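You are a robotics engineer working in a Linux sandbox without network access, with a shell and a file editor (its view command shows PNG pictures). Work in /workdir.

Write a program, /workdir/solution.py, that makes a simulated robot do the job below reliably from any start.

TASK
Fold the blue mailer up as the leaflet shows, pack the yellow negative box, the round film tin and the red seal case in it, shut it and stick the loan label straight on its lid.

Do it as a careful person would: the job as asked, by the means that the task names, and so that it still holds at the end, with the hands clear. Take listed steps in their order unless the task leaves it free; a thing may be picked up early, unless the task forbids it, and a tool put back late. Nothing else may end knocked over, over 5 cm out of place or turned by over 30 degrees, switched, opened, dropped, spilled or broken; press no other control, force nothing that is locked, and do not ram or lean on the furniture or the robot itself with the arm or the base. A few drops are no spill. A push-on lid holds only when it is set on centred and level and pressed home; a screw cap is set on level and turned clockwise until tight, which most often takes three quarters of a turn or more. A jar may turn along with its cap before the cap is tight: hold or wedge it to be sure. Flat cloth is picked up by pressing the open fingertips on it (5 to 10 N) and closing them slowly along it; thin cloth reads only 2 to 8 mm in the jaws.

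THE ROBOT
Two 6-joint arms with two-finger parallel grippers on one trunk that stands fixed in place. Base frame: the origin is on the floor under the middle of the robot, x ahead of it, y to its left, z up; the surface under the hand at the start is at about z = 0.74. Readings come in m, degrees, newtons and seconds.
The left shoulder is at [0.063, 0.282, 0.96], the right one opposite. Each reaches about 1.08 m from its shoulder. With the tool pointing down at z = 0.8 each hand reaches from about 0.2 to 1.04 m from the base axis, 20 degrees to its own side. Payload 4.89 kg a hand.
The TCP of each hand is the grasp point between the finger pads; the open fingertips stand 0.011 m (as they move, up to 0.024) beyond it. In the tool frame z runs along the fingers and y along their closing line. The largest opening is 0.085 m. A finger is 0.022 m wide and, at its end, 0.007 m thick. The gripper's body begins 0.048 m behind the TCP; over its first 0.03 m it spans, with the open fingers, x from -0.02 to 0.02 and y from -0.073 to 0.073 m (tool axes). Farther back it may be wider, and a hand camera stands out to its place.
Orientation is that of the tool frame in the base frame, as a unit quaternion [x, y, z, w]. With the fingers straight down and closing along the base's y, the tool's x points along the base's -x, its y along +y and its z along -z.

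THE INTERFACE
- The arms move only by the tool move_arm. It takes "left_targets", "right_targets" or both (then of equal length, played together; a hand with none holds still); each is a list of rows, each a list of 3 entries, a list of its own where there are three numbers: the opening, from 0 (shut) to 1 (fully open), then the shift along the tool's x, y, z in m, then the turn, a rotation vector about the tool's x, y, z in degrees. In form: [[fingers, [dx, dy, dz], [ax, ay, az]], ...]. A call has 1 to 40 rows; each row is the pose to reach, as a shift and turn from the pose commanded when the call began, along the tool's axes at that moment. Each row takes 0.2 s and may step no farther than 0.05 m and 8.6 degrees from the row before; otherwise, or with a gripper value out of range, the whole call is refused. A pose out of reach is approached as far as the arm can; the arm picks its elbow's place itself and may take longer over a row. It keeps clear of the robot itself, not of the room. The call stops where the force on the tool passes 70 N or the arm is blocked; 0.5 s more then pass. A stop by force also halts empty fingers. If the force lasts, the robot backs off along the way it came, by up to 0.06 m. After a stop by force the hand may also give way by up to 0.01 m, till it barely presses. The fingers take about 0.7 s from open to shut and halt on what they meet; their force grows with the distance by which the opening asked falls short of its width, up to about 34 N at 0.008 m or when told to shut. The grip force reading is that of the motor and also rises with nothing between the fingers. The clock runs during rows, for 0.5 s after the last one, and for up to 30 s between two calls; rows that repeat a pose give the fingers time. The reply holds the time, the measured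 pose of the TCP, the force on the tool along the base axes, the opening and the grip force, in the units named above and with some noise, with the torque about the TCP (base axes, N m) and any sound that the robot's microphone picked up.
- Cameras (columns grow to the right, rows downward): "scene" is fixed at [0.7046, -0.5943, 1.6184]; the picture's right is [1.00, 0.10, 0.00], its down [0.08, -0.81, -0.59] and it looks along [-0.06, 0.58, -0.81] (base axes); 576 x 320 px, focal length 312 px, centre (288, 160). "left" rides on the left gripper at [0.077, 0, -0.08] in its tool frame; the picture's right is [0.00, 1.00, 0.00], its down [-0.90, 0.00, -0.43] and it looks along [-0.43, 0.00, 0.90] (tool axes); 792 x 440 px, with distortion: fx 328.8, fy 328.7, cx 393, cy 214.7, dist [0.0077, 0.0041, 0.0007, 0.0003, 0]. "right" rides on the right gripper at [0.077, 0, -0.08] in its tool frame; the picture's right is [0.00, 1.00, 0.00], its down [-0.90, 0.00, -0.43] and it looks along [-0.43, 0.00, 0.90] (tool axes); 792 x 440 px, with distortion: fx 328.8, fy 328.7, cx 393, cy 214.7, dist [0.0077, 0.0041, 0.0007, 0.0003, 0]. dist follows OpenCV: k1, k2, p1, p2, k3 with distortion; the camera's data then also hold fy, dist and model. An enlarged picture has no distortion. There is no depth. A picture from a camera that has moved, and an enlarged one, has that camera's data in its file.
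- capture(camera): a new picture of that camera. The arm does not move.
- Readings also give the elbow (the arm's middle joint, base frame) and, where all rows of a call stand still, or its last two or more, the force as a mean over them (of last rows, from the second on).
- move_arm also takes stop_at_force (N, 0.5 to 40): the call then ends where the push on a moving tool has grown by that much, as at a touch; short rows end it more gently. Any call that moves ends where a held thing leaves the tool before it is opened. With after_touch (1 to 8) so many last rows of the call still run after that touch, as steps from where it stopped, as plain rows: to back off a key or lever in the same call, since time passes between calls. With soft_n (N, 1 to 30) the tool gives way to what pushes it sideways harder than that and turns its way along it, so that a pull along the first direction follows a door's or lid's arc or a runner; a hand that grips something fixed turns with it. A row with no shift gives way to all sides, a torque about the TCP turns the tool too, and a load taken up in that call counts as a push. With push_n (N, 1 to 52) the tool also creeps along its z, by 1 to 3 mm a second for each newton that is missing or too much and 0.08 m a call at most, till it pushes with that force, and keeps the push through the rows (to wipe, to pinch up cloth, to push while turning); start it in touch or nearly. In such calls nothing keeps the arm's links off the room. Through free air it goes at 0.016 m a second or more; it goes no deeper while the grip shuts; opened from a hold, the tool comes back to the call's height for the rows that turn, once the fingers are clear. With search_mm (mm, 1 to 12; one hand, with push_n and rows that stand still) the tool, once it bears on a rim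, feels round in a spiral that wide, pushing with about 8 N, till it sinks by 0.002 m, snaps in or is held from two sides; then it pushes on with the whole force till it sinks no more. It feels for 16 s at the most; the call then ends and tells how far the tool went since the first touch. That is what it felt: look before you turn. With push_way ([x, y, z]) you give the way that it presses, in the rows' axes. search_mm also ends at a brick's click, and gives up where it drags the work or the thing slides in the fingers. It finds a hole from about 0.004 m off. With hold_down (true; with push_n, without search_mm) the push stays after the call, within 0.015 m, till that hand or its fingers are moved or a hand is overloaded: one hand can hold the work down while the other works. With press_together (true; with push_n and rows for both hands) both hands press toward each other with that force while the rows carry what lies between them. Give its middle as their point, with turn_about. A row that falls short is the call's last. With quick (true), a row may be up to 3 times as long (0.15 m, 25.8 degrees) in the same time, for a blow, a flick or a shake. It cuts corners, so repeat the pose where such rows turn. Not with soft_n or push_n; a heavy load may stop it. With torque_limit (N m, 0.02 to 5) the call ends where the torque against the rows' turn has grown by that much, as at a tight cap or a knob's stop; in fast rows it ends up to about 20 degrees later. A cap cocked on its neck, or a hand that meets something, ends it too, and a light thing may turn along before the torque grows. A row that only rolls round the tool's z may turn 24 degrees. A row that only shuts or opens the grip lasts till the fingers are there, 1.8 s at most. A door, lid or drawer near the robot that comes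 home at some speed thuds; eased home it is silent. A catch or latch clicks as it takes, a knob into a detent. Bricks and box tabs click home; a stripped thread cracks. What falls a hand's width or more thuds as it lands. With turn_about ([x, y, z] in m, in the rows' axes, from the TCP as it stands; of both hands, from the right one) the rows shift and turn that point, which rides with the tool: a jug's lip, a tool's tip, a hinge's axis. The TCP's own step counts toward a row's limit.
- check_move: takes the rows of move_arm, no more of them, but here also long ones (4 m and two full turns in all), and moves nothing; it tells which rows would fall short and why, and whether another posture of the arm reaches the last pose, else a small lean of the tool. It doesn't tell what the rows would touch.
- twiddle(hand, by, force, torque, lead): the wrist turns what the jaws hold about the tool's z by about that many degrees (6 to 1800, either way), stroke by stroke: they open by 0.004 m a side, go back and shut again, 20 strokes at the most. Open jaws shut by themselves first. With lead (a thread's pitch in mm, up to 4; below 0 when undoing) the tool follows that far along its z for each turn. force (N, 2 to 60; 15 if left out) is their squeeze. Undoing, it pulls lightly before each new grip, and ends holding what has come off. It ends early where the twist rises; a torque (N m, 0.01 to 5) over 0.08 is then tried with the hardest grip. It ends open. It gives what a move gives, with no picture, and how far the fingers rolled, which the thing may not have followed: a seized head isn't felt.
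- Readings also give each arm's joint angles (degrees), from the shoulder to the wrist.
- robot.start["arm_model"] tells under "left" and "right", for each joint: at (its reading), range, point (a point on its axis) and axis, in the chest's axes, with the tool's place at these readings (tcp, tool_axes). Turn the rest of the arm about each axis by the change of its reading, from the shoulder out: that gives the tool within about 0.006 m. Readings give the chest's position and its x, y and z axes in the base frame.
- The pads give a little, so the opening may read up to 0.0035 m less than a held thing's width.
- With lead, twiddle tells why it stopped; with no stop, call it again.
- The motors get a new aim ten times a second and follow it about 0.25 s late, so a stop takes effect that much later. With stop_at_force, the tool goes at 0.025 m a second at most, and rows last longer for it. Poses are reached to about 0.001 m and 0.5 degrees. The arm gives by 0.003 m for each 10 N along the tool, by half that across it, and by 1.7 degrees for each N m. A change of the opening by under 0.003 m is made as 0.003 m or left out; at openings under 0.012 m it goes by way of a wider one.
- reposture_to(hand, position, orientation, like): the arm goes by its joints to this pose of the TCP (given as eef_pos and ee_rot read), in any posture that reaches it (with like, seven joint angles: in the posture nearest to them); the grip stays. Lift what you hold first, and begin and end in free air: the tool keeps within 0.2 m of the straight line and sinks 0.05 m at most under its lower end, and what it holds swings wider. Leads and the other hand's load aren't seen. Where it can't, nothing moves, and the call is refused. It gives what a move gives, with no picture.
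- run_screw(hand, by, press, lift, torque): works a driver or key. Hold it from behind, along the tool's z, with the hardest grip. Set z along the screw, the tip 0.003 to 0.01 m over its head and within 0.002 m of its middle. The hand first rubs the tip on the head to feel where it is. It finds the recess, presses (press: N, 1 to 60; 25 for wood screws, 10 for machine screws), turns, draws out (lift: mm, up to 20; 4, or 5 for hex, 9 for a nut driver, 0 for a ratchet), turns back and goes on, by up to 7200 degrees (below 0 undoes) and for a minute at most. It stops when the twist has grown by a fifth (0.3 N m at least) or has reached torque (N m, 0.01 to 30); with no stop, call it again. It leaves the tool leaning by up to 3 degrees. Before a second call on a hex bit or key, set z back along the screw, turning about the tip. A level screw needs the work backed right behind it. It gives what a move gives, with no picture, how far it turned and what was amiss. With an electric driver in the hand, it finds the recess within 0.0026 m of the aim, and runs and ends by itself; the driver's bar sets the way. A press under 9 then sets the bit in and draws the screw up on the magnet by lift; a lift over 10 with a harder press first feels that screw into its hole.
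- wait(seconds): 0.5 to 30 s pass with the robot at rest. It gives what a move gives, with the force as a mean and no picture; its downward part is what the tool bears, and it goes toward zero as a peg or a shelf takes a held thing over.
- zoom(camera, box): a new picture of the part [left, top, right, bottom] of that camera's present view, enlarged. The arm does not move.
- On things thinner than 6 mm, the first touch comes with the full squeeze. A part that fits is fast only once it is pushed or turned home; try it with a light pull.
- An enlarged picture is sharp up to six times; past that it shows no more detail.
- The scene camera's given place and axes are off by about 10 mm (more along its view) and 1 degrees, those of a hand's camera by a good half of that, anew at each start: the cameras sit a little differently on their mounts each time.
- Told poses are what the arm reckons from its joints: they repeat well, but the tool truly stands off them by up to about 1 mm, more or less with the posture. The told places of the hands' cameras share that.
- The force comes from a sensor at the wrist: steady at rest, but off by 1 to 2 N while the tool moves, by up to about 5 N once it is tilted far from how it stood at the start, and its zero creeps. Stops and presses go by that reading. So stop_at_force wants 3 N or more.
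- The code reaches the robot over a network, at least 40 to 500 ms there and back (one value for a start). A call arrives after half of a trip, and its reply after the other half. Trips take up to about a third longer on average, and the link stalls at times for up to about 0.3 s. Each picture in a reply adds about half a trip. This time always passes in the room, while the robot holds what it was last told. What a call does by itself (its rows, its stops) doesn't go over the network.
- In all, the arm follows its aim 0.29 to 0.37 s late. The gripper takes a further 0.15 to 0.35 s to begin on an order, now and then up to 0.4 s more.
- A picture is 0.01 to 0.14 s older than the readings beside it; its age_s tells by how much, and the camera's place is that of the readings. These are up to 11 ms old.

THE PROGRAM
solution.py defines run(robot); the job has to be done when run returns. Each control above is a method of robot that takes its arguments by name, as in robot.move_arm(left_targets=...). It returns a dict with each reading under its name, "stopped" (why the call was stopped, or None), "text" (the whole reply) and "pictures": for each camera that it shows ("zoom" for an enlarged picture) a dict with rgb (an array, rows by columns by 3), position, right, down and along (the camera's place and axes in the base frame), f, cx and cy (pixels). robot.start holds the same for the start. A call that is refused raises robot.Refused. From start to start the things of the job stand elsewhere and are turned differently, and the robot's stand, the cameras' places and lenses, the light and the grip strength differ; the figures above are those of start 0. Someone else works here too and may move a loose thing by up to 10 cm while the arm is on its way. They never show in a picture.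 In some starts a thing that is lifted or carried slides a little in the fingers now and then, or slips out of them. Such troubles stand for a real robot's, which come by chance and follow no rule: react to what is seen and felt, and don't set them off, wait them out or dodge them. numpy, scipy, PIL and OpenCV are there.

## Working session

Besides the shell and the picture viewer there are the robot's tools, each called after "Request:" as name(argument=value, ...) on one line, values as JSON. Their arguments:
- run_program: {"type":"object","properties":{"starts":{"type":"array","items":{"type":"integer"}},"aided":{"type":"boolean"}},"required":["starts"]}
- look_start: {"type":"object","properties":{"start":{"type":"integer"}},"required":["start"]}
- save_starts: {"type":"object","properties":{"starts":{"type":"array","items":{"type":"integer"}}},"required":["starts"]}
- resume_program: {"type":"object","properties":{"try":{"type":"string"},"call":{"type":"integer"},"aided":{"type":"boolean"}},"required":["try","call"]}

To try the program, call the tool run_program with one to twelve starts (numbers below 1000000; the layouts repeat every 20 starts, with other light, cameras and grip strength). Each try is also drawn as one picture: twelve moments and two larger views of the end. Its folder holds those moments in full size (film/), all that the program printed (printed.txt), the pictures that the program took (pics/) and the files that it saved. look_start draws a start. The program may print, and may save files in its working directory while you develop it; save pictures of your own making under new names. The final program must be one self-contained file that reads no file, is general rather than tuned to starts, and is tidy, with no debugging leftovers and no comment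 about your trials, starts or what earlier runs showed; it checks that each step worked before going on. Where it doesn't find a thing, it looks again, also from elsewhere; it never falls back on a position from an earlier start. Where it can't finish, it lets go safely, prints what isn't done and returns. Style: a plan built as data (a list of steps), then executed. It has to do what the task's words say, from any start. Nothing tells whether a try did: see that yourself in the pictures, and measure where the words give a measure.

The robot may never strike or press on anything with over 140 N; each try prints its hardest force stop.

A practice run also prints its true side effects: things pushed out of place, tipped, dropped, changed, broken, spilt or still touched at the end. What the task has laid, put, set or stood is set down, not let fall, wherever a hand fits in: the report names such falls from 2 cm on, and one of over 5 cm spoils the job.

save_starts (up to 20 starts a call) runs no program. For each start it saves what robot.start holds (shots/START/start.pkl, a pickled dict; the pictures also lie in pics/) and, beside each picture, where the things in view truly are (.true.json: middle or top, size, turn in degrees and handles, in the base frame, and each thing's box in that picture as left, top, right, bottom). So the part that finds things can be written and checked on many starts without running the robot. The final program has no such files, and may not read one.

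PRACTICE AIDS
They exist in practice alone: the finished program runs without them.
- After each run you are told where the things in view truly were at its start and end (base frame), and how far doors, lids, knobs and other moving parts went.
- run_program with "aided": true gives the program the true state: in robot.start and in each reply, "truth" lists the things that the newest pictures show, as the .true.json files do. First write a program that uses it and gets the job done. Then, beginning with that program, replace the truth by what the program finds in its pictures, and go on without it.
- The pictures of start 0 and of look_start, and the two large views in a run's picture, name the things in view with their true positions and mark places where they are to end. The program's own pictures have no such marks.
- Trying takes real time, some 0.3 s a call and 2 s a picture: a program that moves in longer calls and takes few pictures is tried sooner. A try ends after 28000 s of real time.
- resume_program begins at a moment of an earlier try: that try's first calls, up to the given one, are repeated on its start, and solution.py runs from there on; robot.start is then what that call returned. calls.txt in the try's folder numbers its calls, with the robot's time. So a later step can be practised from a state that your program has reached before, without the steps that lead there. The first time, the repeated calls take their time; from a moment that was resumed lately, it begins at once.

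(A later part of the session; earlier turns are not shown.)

View /workdir/view/a.png

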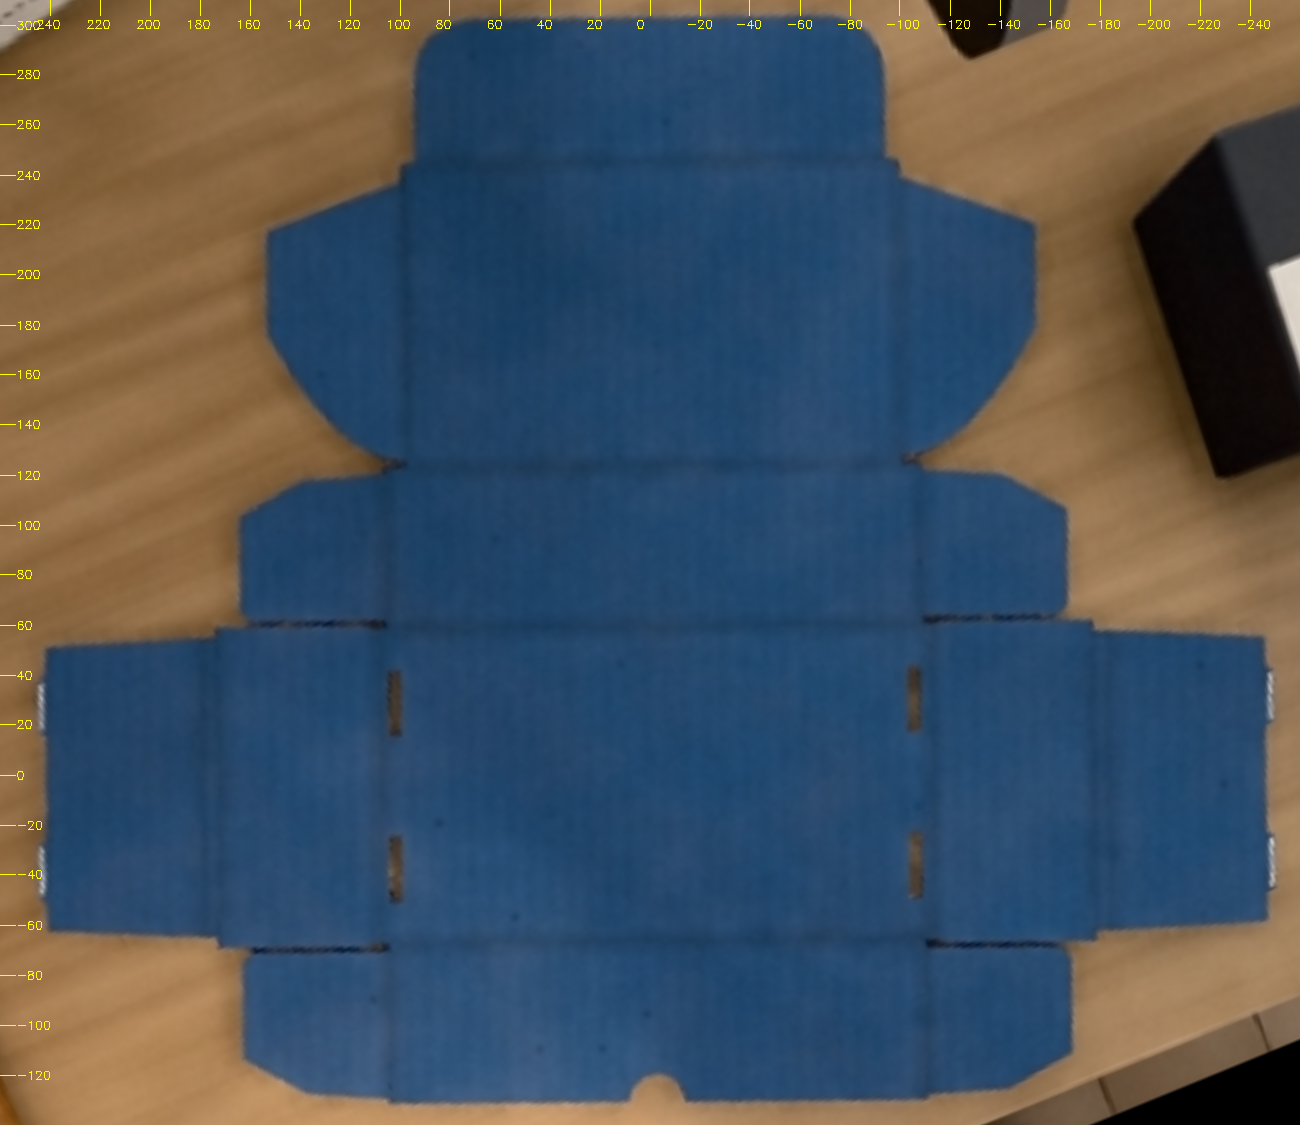

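```bash
cd /workdir; cat > dev/lib0.py <<'E'
import json, math, pickle
import numpy as np
import cv2
from scipy.spatial.transform import Rotation as Rot

DOWN = np.array([[-1., 0, 0], [0, 1, 0], [0, 0, -1]])
def Rz(d): return Rot.from_euler('z', d, degrees=True).as_matrix()
def Ry(d): return Rot.from_euler('y', d, degrees=True).as_matrix()
def Rx(d): return Rot.from_euler('x', d, degrees=True).as_matrix()
HANDS = ('left', 'right')
np.set_printoptions(precision=4, suppress=True, linewidth=200)

class Rig:
    def __init__(s, robot):
        s.robot = robot; s.last = robot.start; s.cmd = {}
        for h in HANDS:
            s.cmd[h] = s.meas(h) + (min(1.0, robot.start[h+'_width']/0.085),)
    def meas(s, h):
        return np.array(s.last[h+'_eef_pos']), Rot.from_quat(s.last[h+'_ee_rot']).as_matrix()
    def force(s, h): return np.array(s.last[h+'_wrist_force'])
    def sync(s, h): s.cmd[h] = s.meas(h) + (s.cmd[h][2],)
    def rows(s, paths, step, ang):
        n = max(len(v) for v in paths.values())
        prev = {h: s.cmd[h] for h in paths}; out = {h: [] for h in paths}
        for i in range(n):
            tg = {h: v[min(i, len(v)-1)] for h, v in paths.items()}
            m = 1
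            for h, (p, R, g) in tg.items():
                p0, R0, _ = prev[h]
                m = max(m, math.ceil(np.linalg.norm(np.array(p)-p0)/step-1e-6), math.ceil(np.degrees(Rot.from_matrix(R0.T@R).magnitude())/ang-1e-6))
            for h, (p, R, g) in tg.items():
                p0, R0, g0 = prev[h]; rv = Rot.from_matrix(R0.T@R).as_rotvec()
                for k in range(1, m+1):
                    out[h].append((p0+(np.array(p)-p0)*k/m, R0@Rot.from_rotvec(rv*k/m).as_matrix(), g))
                prev[h] = (np.array(p, float), R, g)
        return out
    def rel(s, h, rows):
        p0, R0, _ = s.cmd[h]
        return [[float(g), (R0.T@(p-p0)).tolist(), Rot.from_matrix(R0.T@R).as_rotvec(degrees=True).tolist()] for p, R, g in rows]
    def check(s, **kw):
        return s.robot.check_move(**{h+'_targets': s.rel(h, v if isinstance(v, list) else [v]) for h, v in kw.items()})
    def go(s, step=0.04, ang=7.5, settle=0, **kw):
        paths = {h: kw.pop(h) for h in HANDS if h in kw}
        paths = {h: (v if isinstance(v, list) else [v]) for h, v in paths.items()}
        rows = s.rows(paths, step, ang)
        for h in rows: rows[h] += [rows[h][-1]]*settle
        while len(next(iter(rows.values()))):
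            n = 0
            for n in range(1, min(40, len(next(iter(rows.values()))))+1):
                if any(Rot.from_matrix(s.cmd[h][1].T@v[n-1][1]).magnitude() > 2.8 for h, v in rows.items()): break
            r = s.robot.move_arm(**{h+'_targets': s.rel(h, v[:n]) for h, v in rows.items()}, **kw); s.last = r
            bad = r['stopped'] or 'out of reach' in r['text']
            for h, v in rows.items():
                s.cmd[h] = v[n-1]
                if bad or 'push_n' in kw: s.sync(h)
            if bad:
                if 'stop_at_force' not in kw or 'out of reach' in r['text']:
                    print('!!', r['stopped'], [l for l in r['text'].split('\n') if 'reach' in l])
                break
            rows = {h: v[n:] for h, v in rows.items()}
        return r
    def show(s, tag, h):
        print(tag, h, 'cmd', s.cmd[h][0], 'meas', s.meas(h)[0], 'F', s.force(h), 'w', s.last[h+'_width'], 't', s.last['clock'])

def truth(r): return {t['name']: t for t in r.get('truth', [])}
def angles(r): return {n.replace('blue mailer ', '').replace('right ','R').replace('left ','L'): t['now'] for n, t in sorted(truth(r).items()) if 'now' in t}
E
cat dev/lib0.py - > solution.py <<'E'
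def run(robot):
    rig = Rig(robot)
    P = np.array([0.80, -0.29, 0.74])
    def touch(R, g, tag, est):
        p = P+[0,0,est+0.012]
        rig.go(right=[(p+[0,0,0.03], R, g),(p, R, g)], settle=4)
        f0 = rig.force('right')
        r = rig.go(right=(p-[0,0,0.035], R, g), stop_at_force=4, step=0.002)
        a = rig.meas('right')[0].copy(); fa = rig.force('right')-f0
        r = rig.last = robot.wait(seconds=0.5)
        print(tag, 'g', g, 'w', r['right_width'], 'z at stop %.4f' % (a[2]-0.74), fa, 'after %.4f' % (rig.meas('right')[0][2]-0.74), rig.force('right')-f0, r['stopped'])
        rig.go(right=(p+[0,0,0.03], R, g))
    rig.go(right=([0.8,-0.29,0.95], DOWN, 1))
    for g in (1, 0.75, 0.5, 0.25, 0): touch(DOWN, g, 'vertical', 0.024)
    r = rig.go(right=(P+[0,0,0.035], DOWN, 0))
    r = rig.go(right=(P+[0,0,0.0], DOWN, 0), stop_at_force=4, step=0.002); print(r['text'])
    p = rig.cmd['right'][0]
    for k in range(4):
        rig.go(right=(p-[0,0,0.001*k], DOWN, 0), settle=3); rig.show('press', 'right')
    rig.go(right=(P+[0,0,0.06], DOWN, 0))
    for a in (10, 20, 30, 45, 60): touch(Ry(a)@DOWN, 0, 'about y %d' % a, 0.028)
    for a in (10, 20, 30, 45): touch(Rz(90)@Rx(a)@DOWN, 0, 'about x %d' % a, 0.028) if a>10 else rig.go(right=(P+[0,0,0.15], Rz(90)@DOWN, 0))
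    rig.go(right=(P+[0,0,0.2], DOWN, 0))
    robot.capture(camera='right')
    print(rig.check(right=(np.array([0.58,0.25,1.05]), DOWN, 0))['text'])
E
```

```text
(no output)
```

Request:
run_program(starts=[6], aided=true)

```text
start 6: the program ran to its end; ended at 105 s after 64 calls; force stops 0; side effects: none; picture: runs/004_start6/film.png
truly, at the start (base frame, m): blue mailer middle [0.654, -0.052, 0.741], turned -94.0 degrees; yellow negative box middle [0.72, 0.295, 0.753], turned -90.0 degrees; blue mailer inside top [0.658, -0.052, 0.743], turned -94.0 degrees; round film tin middle [0.639, 0.295, 0.753], turned -90.0 degrees; red seal case middle [0.558, 0.295, 0.753], turned -90.0 degrees; loan label middle [0.679, -0.428, 0.815], turned -93.0 degrees; blue mailer right outer wall middle [0.645, -0.191, 0.741], turned to 0.0 degrees (shut 90.0, open 0.0); blue mailer right wall top middle [0.642, -0.226, 0.741], turned to 0.0 degrees (shut 90.0, open 0.0); blue mailer right back ear middle [0.737, -0.19, 0.741], turned to 0.0 degrees (shut 90.0, open 0.0); blue mailer right inner wall middle [0.64, -0.26, 0.741], turned to 0.0 degrees (shut 90.0, open 0.0); blue mailer right front ear middle [0.554, -0.178, 0.741], turned to -0.0 degrees (shut 90.0, open 0.0); pine loan tray middle [0.64, 0.295, 0.745], turned -90.0 degrees; blue mailer back wall middle [0.747, -0.058, 0.741], turned to 0.0 degrees (shut 90.0, open 0.0); blue mailer front wall middle [0.561, -0.046, 0.741], turned to 0.0 degrees (shut 90.0, open 0.0); blue mailer right lid wing middle [0.831, -0.184, 0.741], turned to 0.0 degrees (shut 90.0, open 0.0); blue mailer lid middle [0.838, -0.064, 0.741], turned to 0.0 degrees (shut 90.0, open 0.0)
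truly, at the end (base frame, m): blue mailer middle [0.654, -0.052, 0.741], turned -94.0 degrees; yellow negative box middle [0.72, 0.295, 0.753], turned -90.0 degrees; blue mailer inside top [0.658, -0.052, 0.743], turned -94.0 degrees; round film tin middle [0.639, 0.295, 0.753], turned -90.0 degrees; red seal case middle [0.558, 0.295, 0.753], turned -90.0 degrees; loan label middle [0.679, -0.428, 0.815], turned -93.0 degrees; blue mailer right lid wing middle [0.831, -0.184, 0.741], turned to 0.0 degrees (shut 90.0, open 0.0); label feeder middle [0.716, -0.43, 0.777], turned -93.0 degrees; blue mailer right back ear middle [0.737, -0.19, 0.741], turned to 0.0 degrees (shut 90.0, open 0.0); blue mailer right inner wall middle [0.64, -0.26, 0.741], turned to 0.0 degrees (shut 90.0, open 0.0); blue mailer right wall top middle [0.642, -0.226, 0.741], turned to 0.0 degrees (shut 90.0, open 0.0); blue mailer right outer wall middle [0.645, -0.191, 0.741], turned to 0.0 degrees (shut 90.0, open 0.0); pine loan tray middle [0.64, 0.295, 0.745], turned -90.0 degrees; blue mailer lid middle [0.838, -0.064, 0.741], turned to 0.0 degrees (shut 90.0, open 0.0); blue mailer back wall middle [0.747, -0.058, 0.741], turned to 0.0 degrees (shut 90.0, open 0.0); blue mailer tuck flap middle [0.926, -0.07, 0.741], turned to -0.0 degrees (shut 90.0, open 0.0)
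truly, parts that move: blue mailer right outer wall turns from 90 (shut) to 0 (open) degrees: 0 at the start, 0 to 0 on the way, 0 at the end; blue mailer right wall top turns from 90 (shut) to 0 (open) degrees: 0 at the start, 0 to 0 on the way, 0 at the end; blue mailer right back ear turns from 90 (shut) to 0 (open) degrees: 0 at the start, 0 to 0 on the way, 0 at the end; blue mailer right inner wall turns from 90 (shut) to 0 (open) degrees: 0 at the start, 0 to 0 on the way, 0 at the end; blue mailer right front ear turns from 90 (shut) to 0 (open) degrees: -0 at the start, -0 to -0 on the way, -0 at the end; blue mailer back wall turns from 90 (shut) to 0 (open) degrees: 0 at the start, 0 to 0 on the way, 0 at the end; blue mailer front wall turns from 90 (shut) to 0 (open) degrees: 0 at the start, 0 to 0 on the way, 0 at the end; blue mailer right lid wing turns from 90 (shut) to 0 (open) degrees: 0 at the start, 0 to 0 on the way, 0 at the end
d [ 0.7995 -0.2898  0.7608] meas [ 0.7995 -0.2899  0.7637] F [-2.   0.1  7.1] w 0.0 t 47.4
about y 10 g 0 w 0.0 z at stop 0.0251 [-0.3 -0.3  1. ] after 0.0251 [-0.3 -0.3  0.4] None
about y 20 g 0 w 0.0 z at stop 0.0260 [-0.7  0.5  1.2] after 0.0260 [-0.5  0.4  0.5] None
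about y 30 g 0 w 0.0 z at stop 0.0260 [-0.4  0.5  0.5] after 0.0260 [-0.2  0.6 -0.1] None
!! None ['right hand out of reach, approached as far as the arm can: row 2 (row 2: joint 3 at its end (1 is at the shoulder); short by 0.001 m and 7.0 degrees)']
!! None ['right hand out of reach, approached as far as the arm can: row 8 (row 8: joint 3 at its end (1 is at the shoulder); short by 0.003 m and 1.0 degrees)']
about y 45 g 0 w 0.0 z at stop 0.0559 [-0.1 -0.7 -0.4] after 0.0562 [-0.1 -0.6 -0.6] None
!! None ['right hand out of reach, approached as far as the arm can: row 1 (row 1: joint 3 at its end (1 is at the shoulder); short by 0.014 m and 5.0 degrees)']
!! None ['right hand out of reach, approached as far as the arm can: row 1 (row 1: joint 3 at its end (1 is at the shoulder); short by 0.005 m and 7.0 degrees)']
!! None ['right hand out of reach, approached as far as the arm can: row 3 (row 3: joint 3 at its end (1 is at the shoulder); short by 0.004 m and 2.0 degrees)']
about y 60 g 0 w 0.0 z at stop 0.0539 [-0.4  0.4 -0.4] after 0.0541 [-0.3  0.4 -0.3] None
!! None ['right hand out of reach, approached as far as the arm can: row 1 (row 1: joint 3 at its end (1 is at the shoulder); short by 0.006 m and 6.0 degrees)']
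about x 20 g 0 w 0.0 z at stop 0.0237 [0.1 0.4 0.9] after 0.0237 [0.2 0.2 0.7] None
about x 30 g 0 w 0.0 z at stop 0.0227 [-0.2  0.6  0.4] after 0.0227 [-0.2  0.3 -0.2] None
!! None ['right hand out of reach, approached as far as the arm can: row 2 (row 2: joint 3 at its end (1 is at the shoulder); short by 0.0 m and 7.0 degrees)']
!! None ['right hand out of reach, approached as far as the arm can: row 8 (row 8: joint 3 at its end (1 is at the shoulder); short by 0.003 m and 1.0 degrees)']
about x 45 g 0 w 0.0 z at stop 0.0566 [-0.2  0.1  0.3] after 0.0568 [-0.4 -0.2  0.3] None
!! None ['right hand out of reach, approached as far as the arm can: row 1 (row 1: joint 3 at its end (1 is at the shoulder); short by 0.013 m and 6.0 degrees)']
right hand would fall short: row 1 (row 1: the arm would meet the other arm; short by 0.023 m and 0.0 degrees; no clear posture reaches the last pose from here; it does with the tool turned by [15.0, 0.0, 0.0] degrees about the base axes)
```

```bash
cd /workdir; grep -v '!!' runs/004_start6/printed.txt | cut -c1-250 | head -40
```

```text
vertical g 1 w 0.0852 z at stop 0.0106 [0.3 0.7 0.9] after 0.0106 [0.4 0.6 0.3] None
vertical g 0.75 w 0.0644 z at stop 0.0176 [ 0.  -0.1  1.1] after 0.0176 [-0.3 -0.3  0.3] None
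vertical g 0.5 w 0.0424 z at stop 0.0220 [ 0.1 -0.2  0. ] after 0.0220 [ 0.2 -0.3 -0.1] None
vertical g 0.25 w 0.0212 z at stop 0.0236 [-0.5  0.   0.5] after 0.0236 [ 0.  -0.3 -0.1] None
vertical g 0 w 0.0 z at stop 0.0236 [-0.1  0.   0.7] after 0.0236 [ 0.  -0.1  0.2] None
clock: 41.5
left_eef_pos: [0.5768, 0.3115, 1.0381]
left_ee_rot: [0.001, 1.0, -0.001, -0.001]
left_wrist_force: [-0.1, 0.2, -0.1]
left_moment: [-0.02, -0.04, 0.01]
left_width: 0.0852
left_grasp_force: 0.0
left_joint angles: [-2.8, 4.5, 0.0, 100.8, 105.2, 90.0, -2.9]
left_elbow: [0.0941, 0.4151, 1.3843]
right_eef_pos: [0.7995, -0.2898, 0.7638]
right_ee_rot: [0.0, 1.0, 0.0, -0.002]
right_wrist_force: [-0.4, 0.0, 0.8]
right_moment: [0.0, -0.04, 0.01]
right_width: 0.0
right_grasp_force: 17.2
right_joint angles: [-0.3, 49.4, 0.0, 76.7, 125.9, 90.0, -0.3]
right_elbow: [0.3829, -0.4151, 1.2372]
right joints allow a turn about the tool's z of: [170.0, -170.0]
chest position: [0.0, 0.0, 0.9599]
chest axes: [[1.0, 0.0, 0.0], [0.0, 1.0, 0.0], [0.0, 0.0, 1.0]]
stopped in row 9 (right hand): the force on the tool changed by as much as was asked; the commanded pose now lies on the row's line, as far along as the tool got
press right cmd [ 0.7995 -0.2898  0.7638] meas [ 0.7996 -0.2899  0.7638] F [-0.4 -0.2  0.4] w 0.0 t 43.0
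press right cmd [ 0.7995 -0.2898  0.7628] meas [ 0.7995 -0.2899  0.7638] F [-0.8  0.   3. ] w 0.0 t 44.4
press right cmd [ 0.7995 -0.2898  0.7618] meas [ 0.7995 -0.2899  0.7637] F [-1.5  0.   4.8] w 0.0 t 45.9
press right cmd [ 0.7995 -0.2898  0.7608] meas [ 0.7995 -0.2899  0.7637] F [-2.   0.1  7.1] w 0.0 t 47.4
about y 10 g 0 w 0.0 z at stop 0.0251 [-0.3 -0.3  1. ] after 0.0251 [-0.3 -0.3  0.4] None
about y 20 g 0 w 0.0 z at stop 0.0260 [-0.7  0.5  1.2] after 0.0260 [-0.5  0.4  0.5] None
about y 30 g 0 w 0.0 z at stop 0.0260 [-0.4  0.5  0.5] after 0.0260 [-0.2  0.6 -0.1] None
about y 45 g 0 w 0.0 z at stop 0.0559 [-0.1 -0.7 -0.4] after 0.0562 [-0.1 -0.6 -0.6] None
about y 60 g 0 w 0.0 z at stop 0.0539 [-0.4  0.4 -0.4] after 0.0541 [-0.3  0.4 -0.3] None
about x 20 g 0 w 0.0 z at stop 0.0237 [0.1 0.4 0.9] after 0.0237 [0.2 0.2 0.7] None
about x 30 g 0 w 0.0 z at stop 0.0227 [-0.2  0.6  0.4] after 0.0227 [-0.2  0.3 -0.2] None
about x 45 g 0 w 0.0 z at stop 0.0566 [-0.2  0.1  0.3] after 0.0568 [-0.4 -0.2  0.3] None
right hand would fall short: row 1 (row 1: the arm would meet the other arm; short by 0.023 m and 0.0 degrees; no clear posture reaches the last pose from here; it does with the tool turned by [15.0, 0.0, 0.0] degrees about the base axes)
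```

```bash
cd /workdir; cat >> dev/lib0.py <<'E'

def tiplen(g): return float(np.interp(g, [0, .25, .5, .75, 1], [.0236, .0236, .022, .0176, .0106]))
class Box:
    def __init__(s, r):
        T = truth(r); m = T['blue mailer']
        s.set(m['centre'][:2], m['yaw']+90)
    def set(s, c, yaw):
        s.c = np.array([c[0], c[1], 0.74]); s.yaw = yaw; s.R = Rz(yaw)
    def pose(s, tip, R=DOWN, g=0, off=(0, 0)):
        """pose with the point of the fingertips' end (offset in tool x, y) at tip (box frame, mm)"""
        Rw = s.R@R
        return (s.c+s.R@np.array(tip)/1000-Rw@np.array([off[0]/1000, off[1]/1000, tiplen(g)]), Rw, g)
    def tip(s, pose, off=(0, 0)):
        p, R = pose[:2]; g = pose[2] if len(pose) > 2 else 0
        return s.R.T@(p+R@np.array([off[0]/1000, off[1]/1000, tiplen(g)])-s.c)*1000
def state(robot, tag, cam='scene'):
    r = robot.capture(camera=cam); T = truth(r); m = T.get('blue mailer', {})
    print(tag, 't', r['clock'], m.get('centre'), m.get('yaw'), m.get('tilt'), angles(r))
    return r
def zoomat(robot, P, size=0.25):
    pic = robot.start['pictures']['scene']
    d = np.array(P)-pic['position']; z = d@pic['along']
    u = pic['cx']+pic['f']*(d@pic['right'])/z; v = pic['cy']+pic['f']*(d@pic['down'])/z; w = pic['f']*size/z
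    return robot.zoom(camera='scene', box=[max(0, int(u-w)), max(0, int(v-w*.555)), min(576, int(u+w)), min(320, int(v+w*.555))])
E
cat dev/lib0.py - > solution.py <<'E'
def run(robot):
    rig = Rig(robot); B = Box(robot.start)
    RL = Rx(-30)@DOWN
    rig.go(left=B.pose([30,75,60], RL), right=B.pose([-142,-55,60]))
    rig.go(left=B.pose([30,75,12], RL), right=B.pose([-142,-55,8]), settle=2)
    r = rig.go(left=B.pose([30,75,-5], RL), stop_at_force=4, step=0.002); print('L touch', B.tip(rig.meas('left')))
    p, R, g = rig.cmd['left']; rig.go(left=(p-[0,0,0.006], R, g), settle=2); rig.show('hold', 'left')
    r = rig.go(right=B.pose([-142,-55,-5]), stop_at_force=4, step=0.002); t = B.tip(rig.meas('right')); print('R touch', t)
    z0 = t[2]+0.6
    rig.go(right=B.pose([-142,-55,z0]))
    r = rig.go(right=B.pose([-125,-55,z0]), stop_at_force=3, step=0.001); t = B.tip(rig.meas('right')); print('R edge', t, rig.force('right'))
    x0 = t[0]; Rr = 62.8
    zoomat(robot, B.c)
    for a in (0, 3, 6, 10, 15, 20, 30, 40, 50):
        c, s_ = math.cos(math.radians(a)), math.sin(math.radians(a))
        rig.go(right=B.pose([x0+0.8+Rr*(1-c), -55, z0+Rr*s_]), step=0.003, settle=2)
        print(a, B.tip(rig.meas('right')), rig.force('right'), rig.force('left')); 
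        if a in (6, 20, 50): state(robot, 'lift')
    zoomat(robot, B.c)
    h = 42
    for X in (-90, -75, -63, -50, -40, -30, -22):
        rig.go(right=B.pose([X, -55, h], off=(-11, 0)), step=0.006, settle=2); print('push', X, rig.force('right')); state(robot, ' in')
        rig.go(right=B.pose([-125, -55, h], off=(-11, 0)), step=0.01); state(robot, ' out')
    zoomat(robot, B.c)
    robot.wait(seconds=20); state(robot, 'later')
    robot.wait(seconds=30); state(robot, 'later')
E
```

```text
(no output)
```

Request:
run_program(starts=[6], aided=true)

```text
start 6: the program crashed; ended at 18 s after 12 calls; force stops 0; side effects: loan box is still touched; picture: runs/005_start6/film.png
truly, at the start (base frame, m): blue mailer middle [0.654, -0.052, 0.741], turned -94.0 degrees; yellow negative box middle [0.72, 0.295, 0.753], turned -90.0 degrees; blue mailer inside top [0.658, -0.052, 0.743], turned -94.0 degrees; round film tin middle [0.639, 0.295, 0.753], turned -90.0 degrees; red seal case middle [0.558, 0.295, 0.753], turned -90.0 degrees; loan label middle [0.679, -0.428, 0.815], turned -93.0 degrees; blue mailer right outer wall middle [0.645, -0.191, 0.741], turned to 0.0 degrees (shut 90.0, open 0.0); blue mailer right wall top middle [0.642, -0.226, 0.741], turned to 0.0 degrees (shut 90.0, open 0.0); blue mailer right back ear middle [0.737, -0.19, 0.741], turned to 0.0 degrees (shut 90.0, open 0.0); blue mailer right inner wall middle [0.64, -0.26, 0.741], turned to 0.0 degrees (shut 90.0, open 0.0); blue mailer right front ear middle [0.554, -0.178, 0.741], turned to -0.0 degrees (shut 90.0, open 0.0); pine loan tray middle [0.64, 0.295, 0.745], turned -90.0 degrees; blue mailer back wall middle [0.747, -0.058, 0.741], turned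 to 0.0 degrees (shut 90.0, open 0.0); blue mailer front wall middle [0.561, -0.046, 0.741], turned to 0.0 degrees (shut 90.0, open 0.0); blue mailer right lid wing middle [0.831, -0.184, 0.741], turned to 0.0 degrees (shut 90.0, open 0.0); blue mailer lid middle [0.838, -0.064, 0.741], turned to 0.0 degrees (shut 90.0, open 0.0)
truly, at the end (base frame, m): blue mailer middle [0.656, -0.052, 0.741], turned -93.0 degrees; yellow negative box middle [0.72, 0.295, 0.753], turned -90.0 degrees; blue mailer inside top [0.66, -0.052, 0.743], turned -93.0 degrees; round film tin middle [0.639, 0.295, 0.753], turned -90.0 degrees; red seal case middle [0.558, 0.295, 0.753], turned -90.0 degrees; loan label middle [0.679, -0.428, 0.815], turned -93.0 degrees; blue mailer left outer wall middle [0.663, 0.088, 0.742], turned to 0.0 degrees (shut 90.0, open 0.0); blue mailer front wall middle [0.563, -0.047, 0.741], turned to -0.0 degrees (shut 90.0, open 0.0); blue mailer left back ear middle [0.755, 0.075, 0.742], turned to 0.0 degrees (shut 90.0, open 0.0); blue mailer right front ear middle [0.557, -0.179, 0.742], turned to 0.0 degrees (shut 90.0, open 0.0); blue mailer left wall top middle [0.665, 0.123, 0.742], turned to -0.0 degrees (shut 90.0, open 0.0); blue mailer back wall middle [0.749, -0.057, 0.741], turned to -0.0 degrees (shut 90.0, open 0.0); blue mailer left inner wall middle [0.667, 0.157, 0.742], turned to -0.0 degrees (shut 90.0, open 0.0); blue mailer left front ear middle [0.571, 0.086, 0.742], turned to 0.0 degrees (shut 90.0, open 0.0); blue mailer left lid wing middle [0.847, 0.058, 0.742], turned to 0.0 degrees (shut 90.0, open 0.0); blue mailer right outer wall middle [0.648, -0.192, 0.741], turned to -0.0 degrees (shut 90.0, open 0.0)
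truly, parts that move: blue mailer right outer wall turns from 90 (shut) to 0 (open) degrees: 0 at the start, 0 to 0 on the way, -0 at the end; blue mailer right wall top turns from 90 (shut) to 0 (open) degrees: 0 at the start, 0 to 0 on the way, 0 at the end; blue mailer right back ear turns from 90 (shut) to 0 (open) degrees: 0 at the start, 0 to 0 on the way, 0 at the end; blue mailer right inner wall turns from 90 (shut) to 0 (open) degrees: 0 at the start, 0 to 0 on the way, 0 at the end; blue mailer right front ear turns from 90 (shut) to 0 (open) degrees: -0 at the start, -0 to -0 on the way, 0 at the end; blue mailer back wall turns from 90 (shut) to 0 (open) degrees: 0 at the start, 0 to 0 on the way, -0 at the end; blue mailer front wall turns from 90 (shut) to 0 (open) degrees: 0 at the start, 0 to 0 on the way, -0 at the end; blue mailer right lid wing turns from 90 (shut) to 0 (open) degrees: 0 at the start, 0 to 0 on the way, 0 at the end
L touch [30.0566 75.0342  3.8493]
hold left cmd [0.6901 0.0325 0.7583] meas [0.69   0.0326 0.7634] F [-3.3 -1.4  9.6] w 0.0 t 7.7
R touch [-143.0459  -54.5112    0.2   ]
R edge [-134.6476  -55.628     0.4   ] [-0.2  0.2  0.3]
0 [-134.2255  -54.4958    1.2   ] [ 0.   0.4 -0.2] [ 0.4  0.1 -1.4]
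3 [-134.3253  -54.5028    4.1   ] [-0.4  0.1 -0.3] [ 0.3  0.1 -1.4]
6 [-133.4854  -55.0456    7.4   ] [-0.2  0.3  0. ] [ 0.2  0.2 -1.3]
Traceback (most recent call last):
  File "solution.py", line 108, in run
    if a in (6, 20, 50): state(robot, 'lift')
                         ~~~~~^^^^^^^^^^^^^^^
  File "solution.py", line 84, in state
    print(tag, 't', r['clock'], m.get('centre'), m.get('yaw'), m.get('tilt'), angles(r))
                    ~^^^^^^^^^
KeyError: 'clock'
```

```bash
cd /workdir; sed -i "s/'t', r\['clock'\], m.get/m.get/" dev/lib0.py; cat >> dev/lib0.py <<'E'
def hold(rig, h, N=12, n=8):
    R = rig.cmd[h][1]
    r = rig.go(**{h: [rig.cmd[h]]*n}, push_n=N, push_way=(R.T@[0, 0, -1]).tolist(), hold_down=True)
    print('hold', h, rig.force(h), r['text'].split('\n')[-1][:200])
E
cat dev/lib0.py - > solution.py <<'E'
def run(robot):
    rig = Rig(robot); B = Box(robot.start)
    RL = Rx(-30)@DOWN
    rig.go(left=B.pose([30,55,60], RL), right=B.pose([-142,-35,60]))
    rig.go(left=B.pose([30,55,12], RL), right=B.pose([-142,-35,8]), settle=2)
    r = rig.go(left=B.pose([30,55,-5], RL), stop_at_force=4, step=0.002); print('L touch', B.tip(rig.meas('left')))
    hold(rig, 'left', 20)
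    r = rig.go(right=B.pose([-142,-35,-5]), stop_at_force=4, step=0.002); t = B.tip(rig.meas('right')); print('R touch', t, rig.force('left'))
    z0 = t[2]+0.6
    rig.go(right=B.pose([-142,-35,z0]))
    r = rig.go(right=B.pose([-125,-35,z0]), stop_at_force=3, step=0.001); t = B.tip(rig.meas('right')); print('R edge', t, rig.force('right'), rig.force('left'))
    x0 = t[0]; Rr = 62.8
    zoomat(robot, B.c)
    for a in (0, 3, 6, 10, 15, 20, 30, 40, 50):
        c, s_ = math.cos(math.radians(a)), math.sin(math.radians(a))
        rig.go(right=B.pose([x0+1.2+Rr*(1-c), -35, z0+Rr*s_]), step=0.003, settle=2)
        print(a, B.tip(rig.meas('right')), rig.force('right'), rig.force('left')); 
        if a in (6, 20, 50): state(robot, 'lift')
    zoomat(robot, B.c)
    h = 42
    for X in (-90, -75, -63, -50, -40, -30, -22):
        rig.go(right=B.pose([X, -35, h], off=(-11, 0)), step=0.006, settle=2); print('push', X, rig.force('right')); state(robot, ' in')
        rig.go(right=B.pose([-125, -35, h], off=(-11, 0)), step=0.01); state(robot, ' out')
    zoomat(robot, B.c)
    robot.wait(seconds=20); state(robot, 'later')
    robot.wait(seconds=30); state(robot, 'later')
E
sed -i "s/print(tag, m.get('centre'), m.get('yaw'), m.get('tilt'), angles(r))/print(tag, m.get('centre'), m.get('yaw'), m.get('tilt'), {k: v for k, v in angles(r).items() if abs(v) > 0.9})/" dev/lib0.py solution.py
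```

```text
(no output)
```

Request:
run_program(starts=[6], aided=true)

```text
start 6: the program ran to its end; ended at 122 s after 54 calls; force stops 0; side effects: loan box is still touched; picture: runs/006_start6/film.png
truly, at the start (base frame, m): blue mailer middle [0.654, -0.052, 0.741], turned -94.0 degrees; yellow negative box middle [0.72, 0.295, 0.753], turned -90.0 degrees; blue mailer inside top [0.658, -0.052, 0.743], turned -94.0 degrees; round film tin middle [0.639, 0.295, 0.753], turned -90.0 degrees; red seal case middle [0.558, 0.295, 0.753], turned -90.0 degrees; loan label middle [0.679, -0.428, 0.815], turned -93.0 degrees; blue mailer right outer wall middle [0.645, -0.191, 0.741], turned to 0.0 degrees (shut 90.0, open 0.0); blue mailer right wall top middle [0.642, -0.226, 0.741], turned to 0.0 degrees (shut 90.0, open 0.0); blue mailer right back ear middle [0.737, -0.19, 0.741], turned to 0.0 degrees (shut 90.0, open 0.0); blue mailer right inner wall middle [0.64, -0.26, 0.741], turned to 0.0 degrees (shut 90.0, open 0.0); blue mailer right front ear middle [0.554, -0.178, 0.741], turned to -0.0 degrees (shut 90.0, open 0.0); pine loan tray middle [0.64, 0.295, 0.745], turned -90.0 degrees; blue mailer back wall middle [0.747, -0.058, 0.741], turned to 0.0 degrees (shut 90.0, open 0.0); blue mailer front wall middle [0.561, -0.046, 0.741], turned to 0.0 degrees (shut 90.0, open 0.0); blue mailer right lid wing middle [0.831, -0.184, 0.741], turned to 0.0 degrees (shut 90.0, open 0.0); blue mailer lid middle [0.838, -0.064, 0.741], turned to 0.0 degrees (shut 90.0, open 0.0)
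truly, at the end (base frame, m): blue mailer middle [0.655, -0.052, 0.741], turned -94.0 degrees; yellow negative box middle [0.72, 0.295, 0.753], turned -90.0 degrees; blue mailer inside top [0.659, -0.052, 0.743], turned -94.0 degrees; round film tin middle [0.639, 0.295, 0.753], turned -90.0 degrees; red seal case middle [0.558, 0.295, 0.753], turned -90.0 degrees; loan label middle [0.679, -0.428, 0.815], turned -93.0 degrees; blue mailer left outer wall middle [0.664, 0.088, 0.742], turned to 0.0 degrees (shut 90.0, open 0.0); blue mailer front wall middle [0.563, -0.046, 0.742], turned to 0.9 degrees (shut 90.0, open 0.0); blue mailer left back ear middle [0.755, 0.074, 0.742], turned to 0.0 degrees (shut 90.0, open 0.0); blue mailer back wall middle [0.748, -0.058, 0.741], turned to 0.0 degrees (shut 90.0, open 0.0); blue mailer left wall top middle [0.667, 0.123, 0.742], turned to -0.0 degrees (shut 90.0, open 0.0); blue mailer right front ear middle [0.555, -0.178, 0.742], turned to -0.0 degrees (shut 90.0, open 0.0); blue mailer left front ear middle [0.572, 0.086, 0.742], turned to -0.0 degrees (shut 90.0, open 0.0); blue mailer left inner wall middle [0.669, 0.157, 0.742], turned to -0.0 degrees (shut 90.0, open 0.0); blue mailer left lid wing middle [0.848, 0.056, 0.741], turned to 0.0 degrees (shut 90.0, open 0.0); blue mailer lid middle [0.839, -0.064, 0.741], turned to -0.0 degrees (shut 90.0, open 0.0)
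truly, parts that move: blue mailer right outer wall turns from 90 (shut) to 0 (open) degrees: 0 at the start, 0 to 0 on the way, 0 at the end; blue mailer right wall top turns from 90 (shut) to 0 (open) degrees: 0 at the start, 0 to 0 on the way, 0 at the end; blue mailer right back ear turns from 90 (shut) to 0 (open) degrees: 0 at the start, 0 to 0 on the way, 0 at the end; blue mailer right inner wall turns from 90 (shut) to 0 (open) degrees: 0 at the start, 0 to 0 on the way, 0 at the end; blue mailer right front ear turns from 90 (shut) to 0 (open) degrees: -0 at the start, -0 to -0 on the way, -0 at the end; blue mailer back wall turns from 90 (shut) to 0 (open) degrees: 0 at the start, 0 to 0 on the way, 0 at the end; blue mailer front wall turns from 90 (shut) to 0 (open) degrees: 0 at the start, 0 to 2.4 on the way, 0.9 at the end; blue mailer right lid wing turns from 90 (shut) to 0 (open) degrees: 0 at the start, 0 to 0 on the way, 0 at the end
L touch [30.1745 55.2965  4.0425]
hold left [-5.4  1.3 19.8] chest axes: [[1.0, 0.0, 0.0006], [0.0, 1.0, 0.0], [-0.0006, 0.0, 1.0]]
R touch [-142.95    -34.4027    0.5   ] [-5.   1.5 19.8]
R edge [-135.7626  -35.4038    1.2   ] [-0.7 -0.4  0.4] [-4.3  1.4 19.3]
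0 [-135.299   -34.8701    0.5   ] [-2.9 -0.7  0.4] [-4.1  1.3 19.5]
3 [-135.3586  -34.7193    3.3002] [-3.8 -1.2 -1.3] [-4.   1.3 19.7]
6 [-134.1824  -34.3928    7.6001] [-0.4 -0.3  0.1] [-3.9  1.  19.6]
lift [0.655, -0.052, 0.741] -94.0 0 {}
10 [-133.6626  -34.6572   10.9001] [-0.2  0.2 -0.2] [-3.8  1.1 19.6]
15 [-132.2242  -35.1581   16.9001] [-0.3 -0.4 -0.3] [-3.9  1.2 19.4]
20 [-130.67    -34.448    22.4001] [-0.1  0.  -0.1] [-3.8  1.  19.6]
lift [0.655, -0.052, 0.741] -94.0 0 {}
30 [-126.2039  -35.2384   31.4001] [-0.4  0.  -0.2] [-3.8  0.9 19.4]
40 [-119.7847  -35.2907   40.3001] [-0.5 -0.1 -0.2] [-3.7  0.8 19.4]
50 [-112.3748  -35.1735   48.7001] [-1.2  0.2 -0.5] [-3.7  1.  19.5]
lift [0.655, -0.052, 0.741] -94.0 0 {}
push -90 [-0.9 -0.2  0.4]
 in [0.655, -0.052, 0.741] -94.0 0 {}
 out [0.655, -0.052, 0.741] -94.0 0 {}
push -75 [-0.1  0.   0. ]
 in [0.655, -0.052, 0.741] -94.0 0 {}
 out [0.655, -0.052, 0.741] -94.0 0 {}
push -63 [-0.6 -0.1  0.1]
 in [0.655, -0.052, 0.741] -94.0 0 {}
 out [0.655, -0.052, 0.741] -94.0 0 {}
push -50 [-0.7  0.3 -0.1]
 in [0.655, -0.052, 0.741] -94.0 0 {}
 out [0.655, -0.052, 0.741] -94.0 0 {}
push -40 [-0.5 -0.1  0.1]
 in [0.655, -0.052, 0.741] -94.0 0 {}
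 out [0.655, -0.052, 0.741] -94.0 0 {}
push -30 [-0.9  0.3  0. ]
 in [0.655, -0.052, 0.741] -94.0 0 {}
 out [0.655, -0.052, 0.741] -94.0 0 {}
push -22 [-0.4 -0.2  0.4]
 in [0.655, -0.052, 0.741] -94.0 0 {}
 out [0.655, -0.052, 0.741] -94.0 0 {}
later [0.655, -0.052, 0.741] -94.0 0 {}
later [0.655, -0.052, 0.741] -94.0 0 {}
```

```bash
cd /workdir; cat $(ls -d runs/* | tail -1)/printed.txt | cut -c1-250
```

```text
L touch [30.1745 55.2965  4.0425]
hold left [-5.4  1.3 19.8] chest axes: [[1.0, 0.0, 0.0006], [0.0, 1.0, 0.0], [-0.0006, 0.0, 1.0]]
R touch [-142.95    -34.4027    0.5   ] [-5.   1.5 19.8]
R edge [-135.7626  -35.4038    1.2   ] [-0.7 -0.4  0.4] [-4.3  1.4 19.3]
0 [-135.299   -34.8701    0.5   ] [-2.9 -0.7  0.4] [-4.1  1.3 19.5]
3 [-135.3586  -34.7193    3.3002] [-3.8 -1.2 -1.3] [-4.   1.3 19.7]
6 [-134.1824  -34.3928    7.6001] [-0.4 -0.3  0.1] [-3.9  1.  19.6]
lift [0.655, -0.052, 0.741] -94.0 0 {}
10 [-133.6626  -34.6572   10.9001] [-0.2  0.2 -0.2] [-3.8  1.1 19.6]
15 [-132.2242  -35.1581   16.9001] [-0.3 -0.4 -0.3] [-3.9  1.2 19.4]
20 [-130.67    -34.448    22.4001] [-0.1  0.  -0.1] [-3.8  1.  19.6]
lift [0.655, -0.052, 0.741] -94.0 0 {}
30 [-126.2039  -35.2384   31.4001] [-0.4  0.  -0.2] [-3.8  0.9 19.4]
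40 [-119.7847  -35.2907   40.3001] [-0.5 -0.1 -0.2] [-3.7  0.8 19.4]
50 [-112.3748  -35.1735   48.7001] [-1.2  0.2 -0.5] [-3.7  1.  19.5]
lift [0.655, -0.052, 0.741] -94.0 0 {}
push -90 [-0.9 -0.2  0.4]
 in [0.655, -0.052, 0.741] -94.0 0 {}
 out [0.655, -0.052, 0.741] -94.0 0 {}
push -75 [-0.1  0.   0. ]
 in [0.655, -0.052, 0.741] -94.0 0 {}
 out [0.655, -0.052, 0.741] -94.0 0 {}
push -63 [-0.6 -0.1  0.1]
 in [0.655, -0.052, 0.741] -94.0 0 {}
 out [0.655, -0.052, 0.741] -94.0 0 {}
push -50 [-0.7  0.3 -0.1]
 in [0.655, -0.052, 0.741] -94.0 0 {}
 out [0.655, -0.052, 0.741] -94.0 0 {}
push -40 [-0.5 -0.1  0.1]
 in [0.655, -0.052, 0.741] -94.0 0 {}
 out [0.655, -0.052, 0.741] -94.0 0 {}
push -30 [-0.9  0.3  0. ]
 in [0.655, -0.052, 0.741] -94.0 0 {}
 out [0.655, -0.052, 0.741] -94.0 0 {}
push -22 [-0.4 -0.2  0.4]
 in [0.655, -0.052, 0.741] -94.0 0 {}
 out [0.655, -0.052, 0.741] -94.0 0 {}
later [0.655, -0.052, 0.741] -94.0 0 {}
later [0.655, -0.052, 0.741] -94.0 0 {}
```

```bash
cd /workdir; sed -i "s/print('hold', h, rig.force(h), .*/print('hold', h, rig.force(h))/; s/precision=4/precision=1/" dev/lib0.py; cat dev/lib0.py - > solution.py <<'E'
def fw(robot): return angles(robot.capture(camera='scene')).get('front wall')
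def run(robot):
    rig = Rig(robot); B = Box(robot.start)
    RL = Rx(-30)@DOWN
    rig.go(left=B.pose([30,45,60], RL), right=B.pose([-142,-35,60]))
    rig.go(left=B.pose([30,45,12], RL), right=B.pose([-142,-35,8]), settle=2)
    r = rig.go(left=B.pose([30,45,-5], RL), stop_at_force=4, step=0.002)
    hold(rig, 'left', 30)
    Rr = 62.8
    for N in (8, 12):
        rig.go(right=B.pose([-142,-35,8]))
        r = rig.go(right=B.pose([-142,-35,-5]), stop_at_force=4, step=0.002); t = B.tip(rig.meas('right'))
        z0 = t[2]+0.2
        rig.go(right=B.pose([-142,-35,z0]))
        r = rig.go(right=B.pose([-125,-35,z0]), stop_at_force=3, step=0.001); t = B.tip(rig.meas('right')); print('R edge', t, rig.force('right'), rig.force('left'))
        x0 = t[0]
        way = (rig.cmd['right'][1].T@B.R@[1,0,0]).tolist()
        rows = [B.pose([x0,-35,z0])]*5
        for a in np.arange(1, 21, 1.0):
            c, s_ = math.cos(math.radians(a)), math.sin(math.radians(a))
            rows.append(B.pose([x0+Rr*(1-c), -35, z0+Rr*s_]))
        r = rig.go(right=rows, push_n=N, push_way=way)
        a = fw(robot)
        print(N, B.tip(rig.meas('right')), rig.force('right'), rig.force('left'), a)
        zoomat(robot, B.c)
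        if a > 10: break
        rig.go(right=B.pose([-142,-35,30]))
    rig.go(right=B.pose([-142,-35,22])); print('rest', fw(robot))
    rig.go(right=B.pose([-142,-35,2]))
    rig.go(right=[B.pose([-115,-35,2], off=(-11,0)), B.pose([-95,-35,3], off=(-11,0)), B.pose([-90,-35,20], off=(-11,0))], step=0.005);  print('under', fw(robot))
    h = 42
    for X in (-90, -75, -63, -50, -40, -30, -22):
        rig.go(right=B.pose([X, -35, h], off=(-11, 0)), step=0.006, settle=2); f = rig.force('right'); a = fw(robot)
        rig.go(right=B.pose([-125, -35, h], off=(-11, 0)), step=0.01); print(X, f, a, fw(robot))
    zoomat(robot, B.c)
    robot.wait(seconds=20); print(fw(robot))
    robot.wait(seconds=30); print(fw(robot))
E
```

```text
(no output)
```

Request:
run_program(starts=[6], aided=true)

```text
start 6: the program ran to its end; ended at 133 s after 58 calls; force stops 0; side effects: loan box is still touched; picture: runs/007_start6/film.png
truly, at the start (base frame, m): blue mailer middle [0.654, -0.052, 0.741], turned -94.0 degrees; yellow negative box middle [0.72, 0.295, 0.753], turned -90.0 degrees; blue mailer inside top [0.658, -0.052, 0.743], turned -94.0 degrees; round film tin middle [0.639, 0.295, 0.753], turned -90.0 degrees; red seal case middle [0.558, 0.295, 0.753], turned -90.0 degrees; loan label middle [0.679, -0.428, 0.815], turned -93.0 degrees; blue mailer right outer wall middle [0.645, -0.191, 0.741], turned to 0.0 degrees (shut 90.0, open 0.0); blue mailer right wall top middle [0.642, -0.226, 0.741], turned to 0.0 degrees (shut 90.0, open 0.0); blue mailer right back ear middle [0.737, -0.19, 0.741], turned to 0.0 degrees (shut 90.0, open 0.0); blue mailer right inner wall middle [0.64, -0.26, 0.741], turned to 0.0 degrees (shut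 90.0, open 0.0); blue mailer right front ear middle [0.554, -0.178, 0.741], turned to -0.0 degrees (shut 90.0, open 0.0); pine loan tray middle [0.64, 0.295, 0.745], turned -90.0 degrees; blue mailer back wall middle [0.747, -0.058, 0.741], turned to 0.0 degrees (shut 90.0, open 0.0); blue mailer front wall middle [0.561, -0.046, 0.741], turned to 0.0 degrees (shut 90.0, open 0.0); blue mailer right lid wing middle [0.831, -0.184, 0.741], turned to 0.0 degrees (shut 90.0, open 0.0); blue mailer lid middle [0.838, -0.064, 0.741], turned to 0.0 degrees (shut 90.0, open 0.0)
truly, at the end (base frame, m): blue mailer middle [0.666, -0.053, 0.741], turned -88.0 degrees; yellow negative box middle [0.72, 0.295, 0.753], turned -90.0 degrees; blue mailer inside top [0.67, -0.053, 0.743], turned -88.0 degrees; round film tin middle [0.639, 0.295, 0.753], turned -90.0 degrees; red seal case middle [0.558, 0.295, 0.753], turned -90.0 degrees; loan label middle [0.679, -0.428, 0.815], turned -93.0 degrees; blue mailer front wall middle [0.573, -0.056, 0.742], turned to 0.0 degrees (shut 90.0, open 0.0); blue mailer back wall middle [0.759, -0.051, 0.741], turned to 0.0 degrees (shut 90.0, open 0.0); blue mailer left outer wall middle [0.662, 0.087, 0.742], turned to 0.0 degrees (shut 90.0, open 0.0); blue mailer left back ear middle [0.754, 0.082, 0.742], turned to 0.1 degrees (shut 90.0, open 0.0); blue mailer left wall top middle [0.661, 0.122, 0.742], turned to 0.0 degrees (shut 90.0, open 0.0); blue mailer right front ear middle [0.578, -0.188, 0.742], turned to 0.0 degrees (shut 90.0, open 0.0); blue mailer left front ear middle [0.57, 0.076, 0.742], turned to 0.0 degrees (shut 90.0, open 0.0); blue mailer left inner wall middle [0.66, 0.156, 0.742], turned to -0.0 degrees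 (shut 90.0, open 0.0); blue mailer lid middle [0.85, -0.048, 0.741], turned to -0.0 degrees (shut 90.0, open 0.0); blue mailer left lid wing middle [0.848, 0.072, 0.742], turned to 0.0 degrees (shut 90.0, open 0.0)
truly, parts that move: blue mailer right outer wall turns from 90 (shut) to 0 (open) degrees: 0 at the start, 0 to 0 on the way, 0 at the end; blue mailer right wall top turns from 90 (shut) to 0 (open) degrees: 0 at the start, 0 to 0 on the way, -0 at the end; blue mailer right back ear turns from 90 (shut) to 0 (open) degrees: 0 at the start, 0 to 0 on the way, 0 at the end; blue mailer right inner wall turns from 90 (shut) to 0 (open) degrees: 0 at the start, 0 to 0 on the way, 0 at the end; blue mailer right front ear turns from 90 (shut) to 0 (open) degrees: -0 at the start, -0 to -0 on the way, 0 at the end; blue mailer back wall turns from 90 (shut) to 0 (open) degrees: 0 at the start, 0 to 0 on the way, 0 at the end; blue mailer front wall turns from 90 (shut) to 0 (open) degrees: 0 at the start, 0 to 0 on the way, 0 at the end; blue mailer right lid wing turns from 90 (shut) to 0 (open) degrees: 0 at the start, 0 to 0 on the way, 0 at the end
hold left [-8.   2.1 30.5]
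R edge [-135.5  -35.1    0.3] [-1.9  0.8  1. ] [-7.4  2.1 30.3]
8 [-116.3  -34.9   21.3] [-0.2 -0.5 -0.1] [-3.1  2.  29.6] -0.0
R edge [-136.6  -34.9    0.7] [-0.6  0.1 -0.2] [-2.7  2.1 29.3]
12 [-113.8  -34.8   21.7] [-0.8  0.   0.3] [ 1.6  2.2 28.4] 0.0
rest 0.0
under 0.0
-90 [ 0.2  0.2 -0.2] 0.0 0.0
-75 [-1.1 -0.3  0.4] 0.0 0.0
-63 [-0.7  0.1 -0.1] 0.0 0.0
-50 [-0.7 -0.1 -0.1] 0.0 0.0
-40 [-0.6  0.1 -0.4] 0.0 0.0
-30 [-0.6 -0.1 -0.3] 0.0 0.0
-22 [-0.4 -0.1 -0.2] 0.0 0.0
0.0
0.0
```

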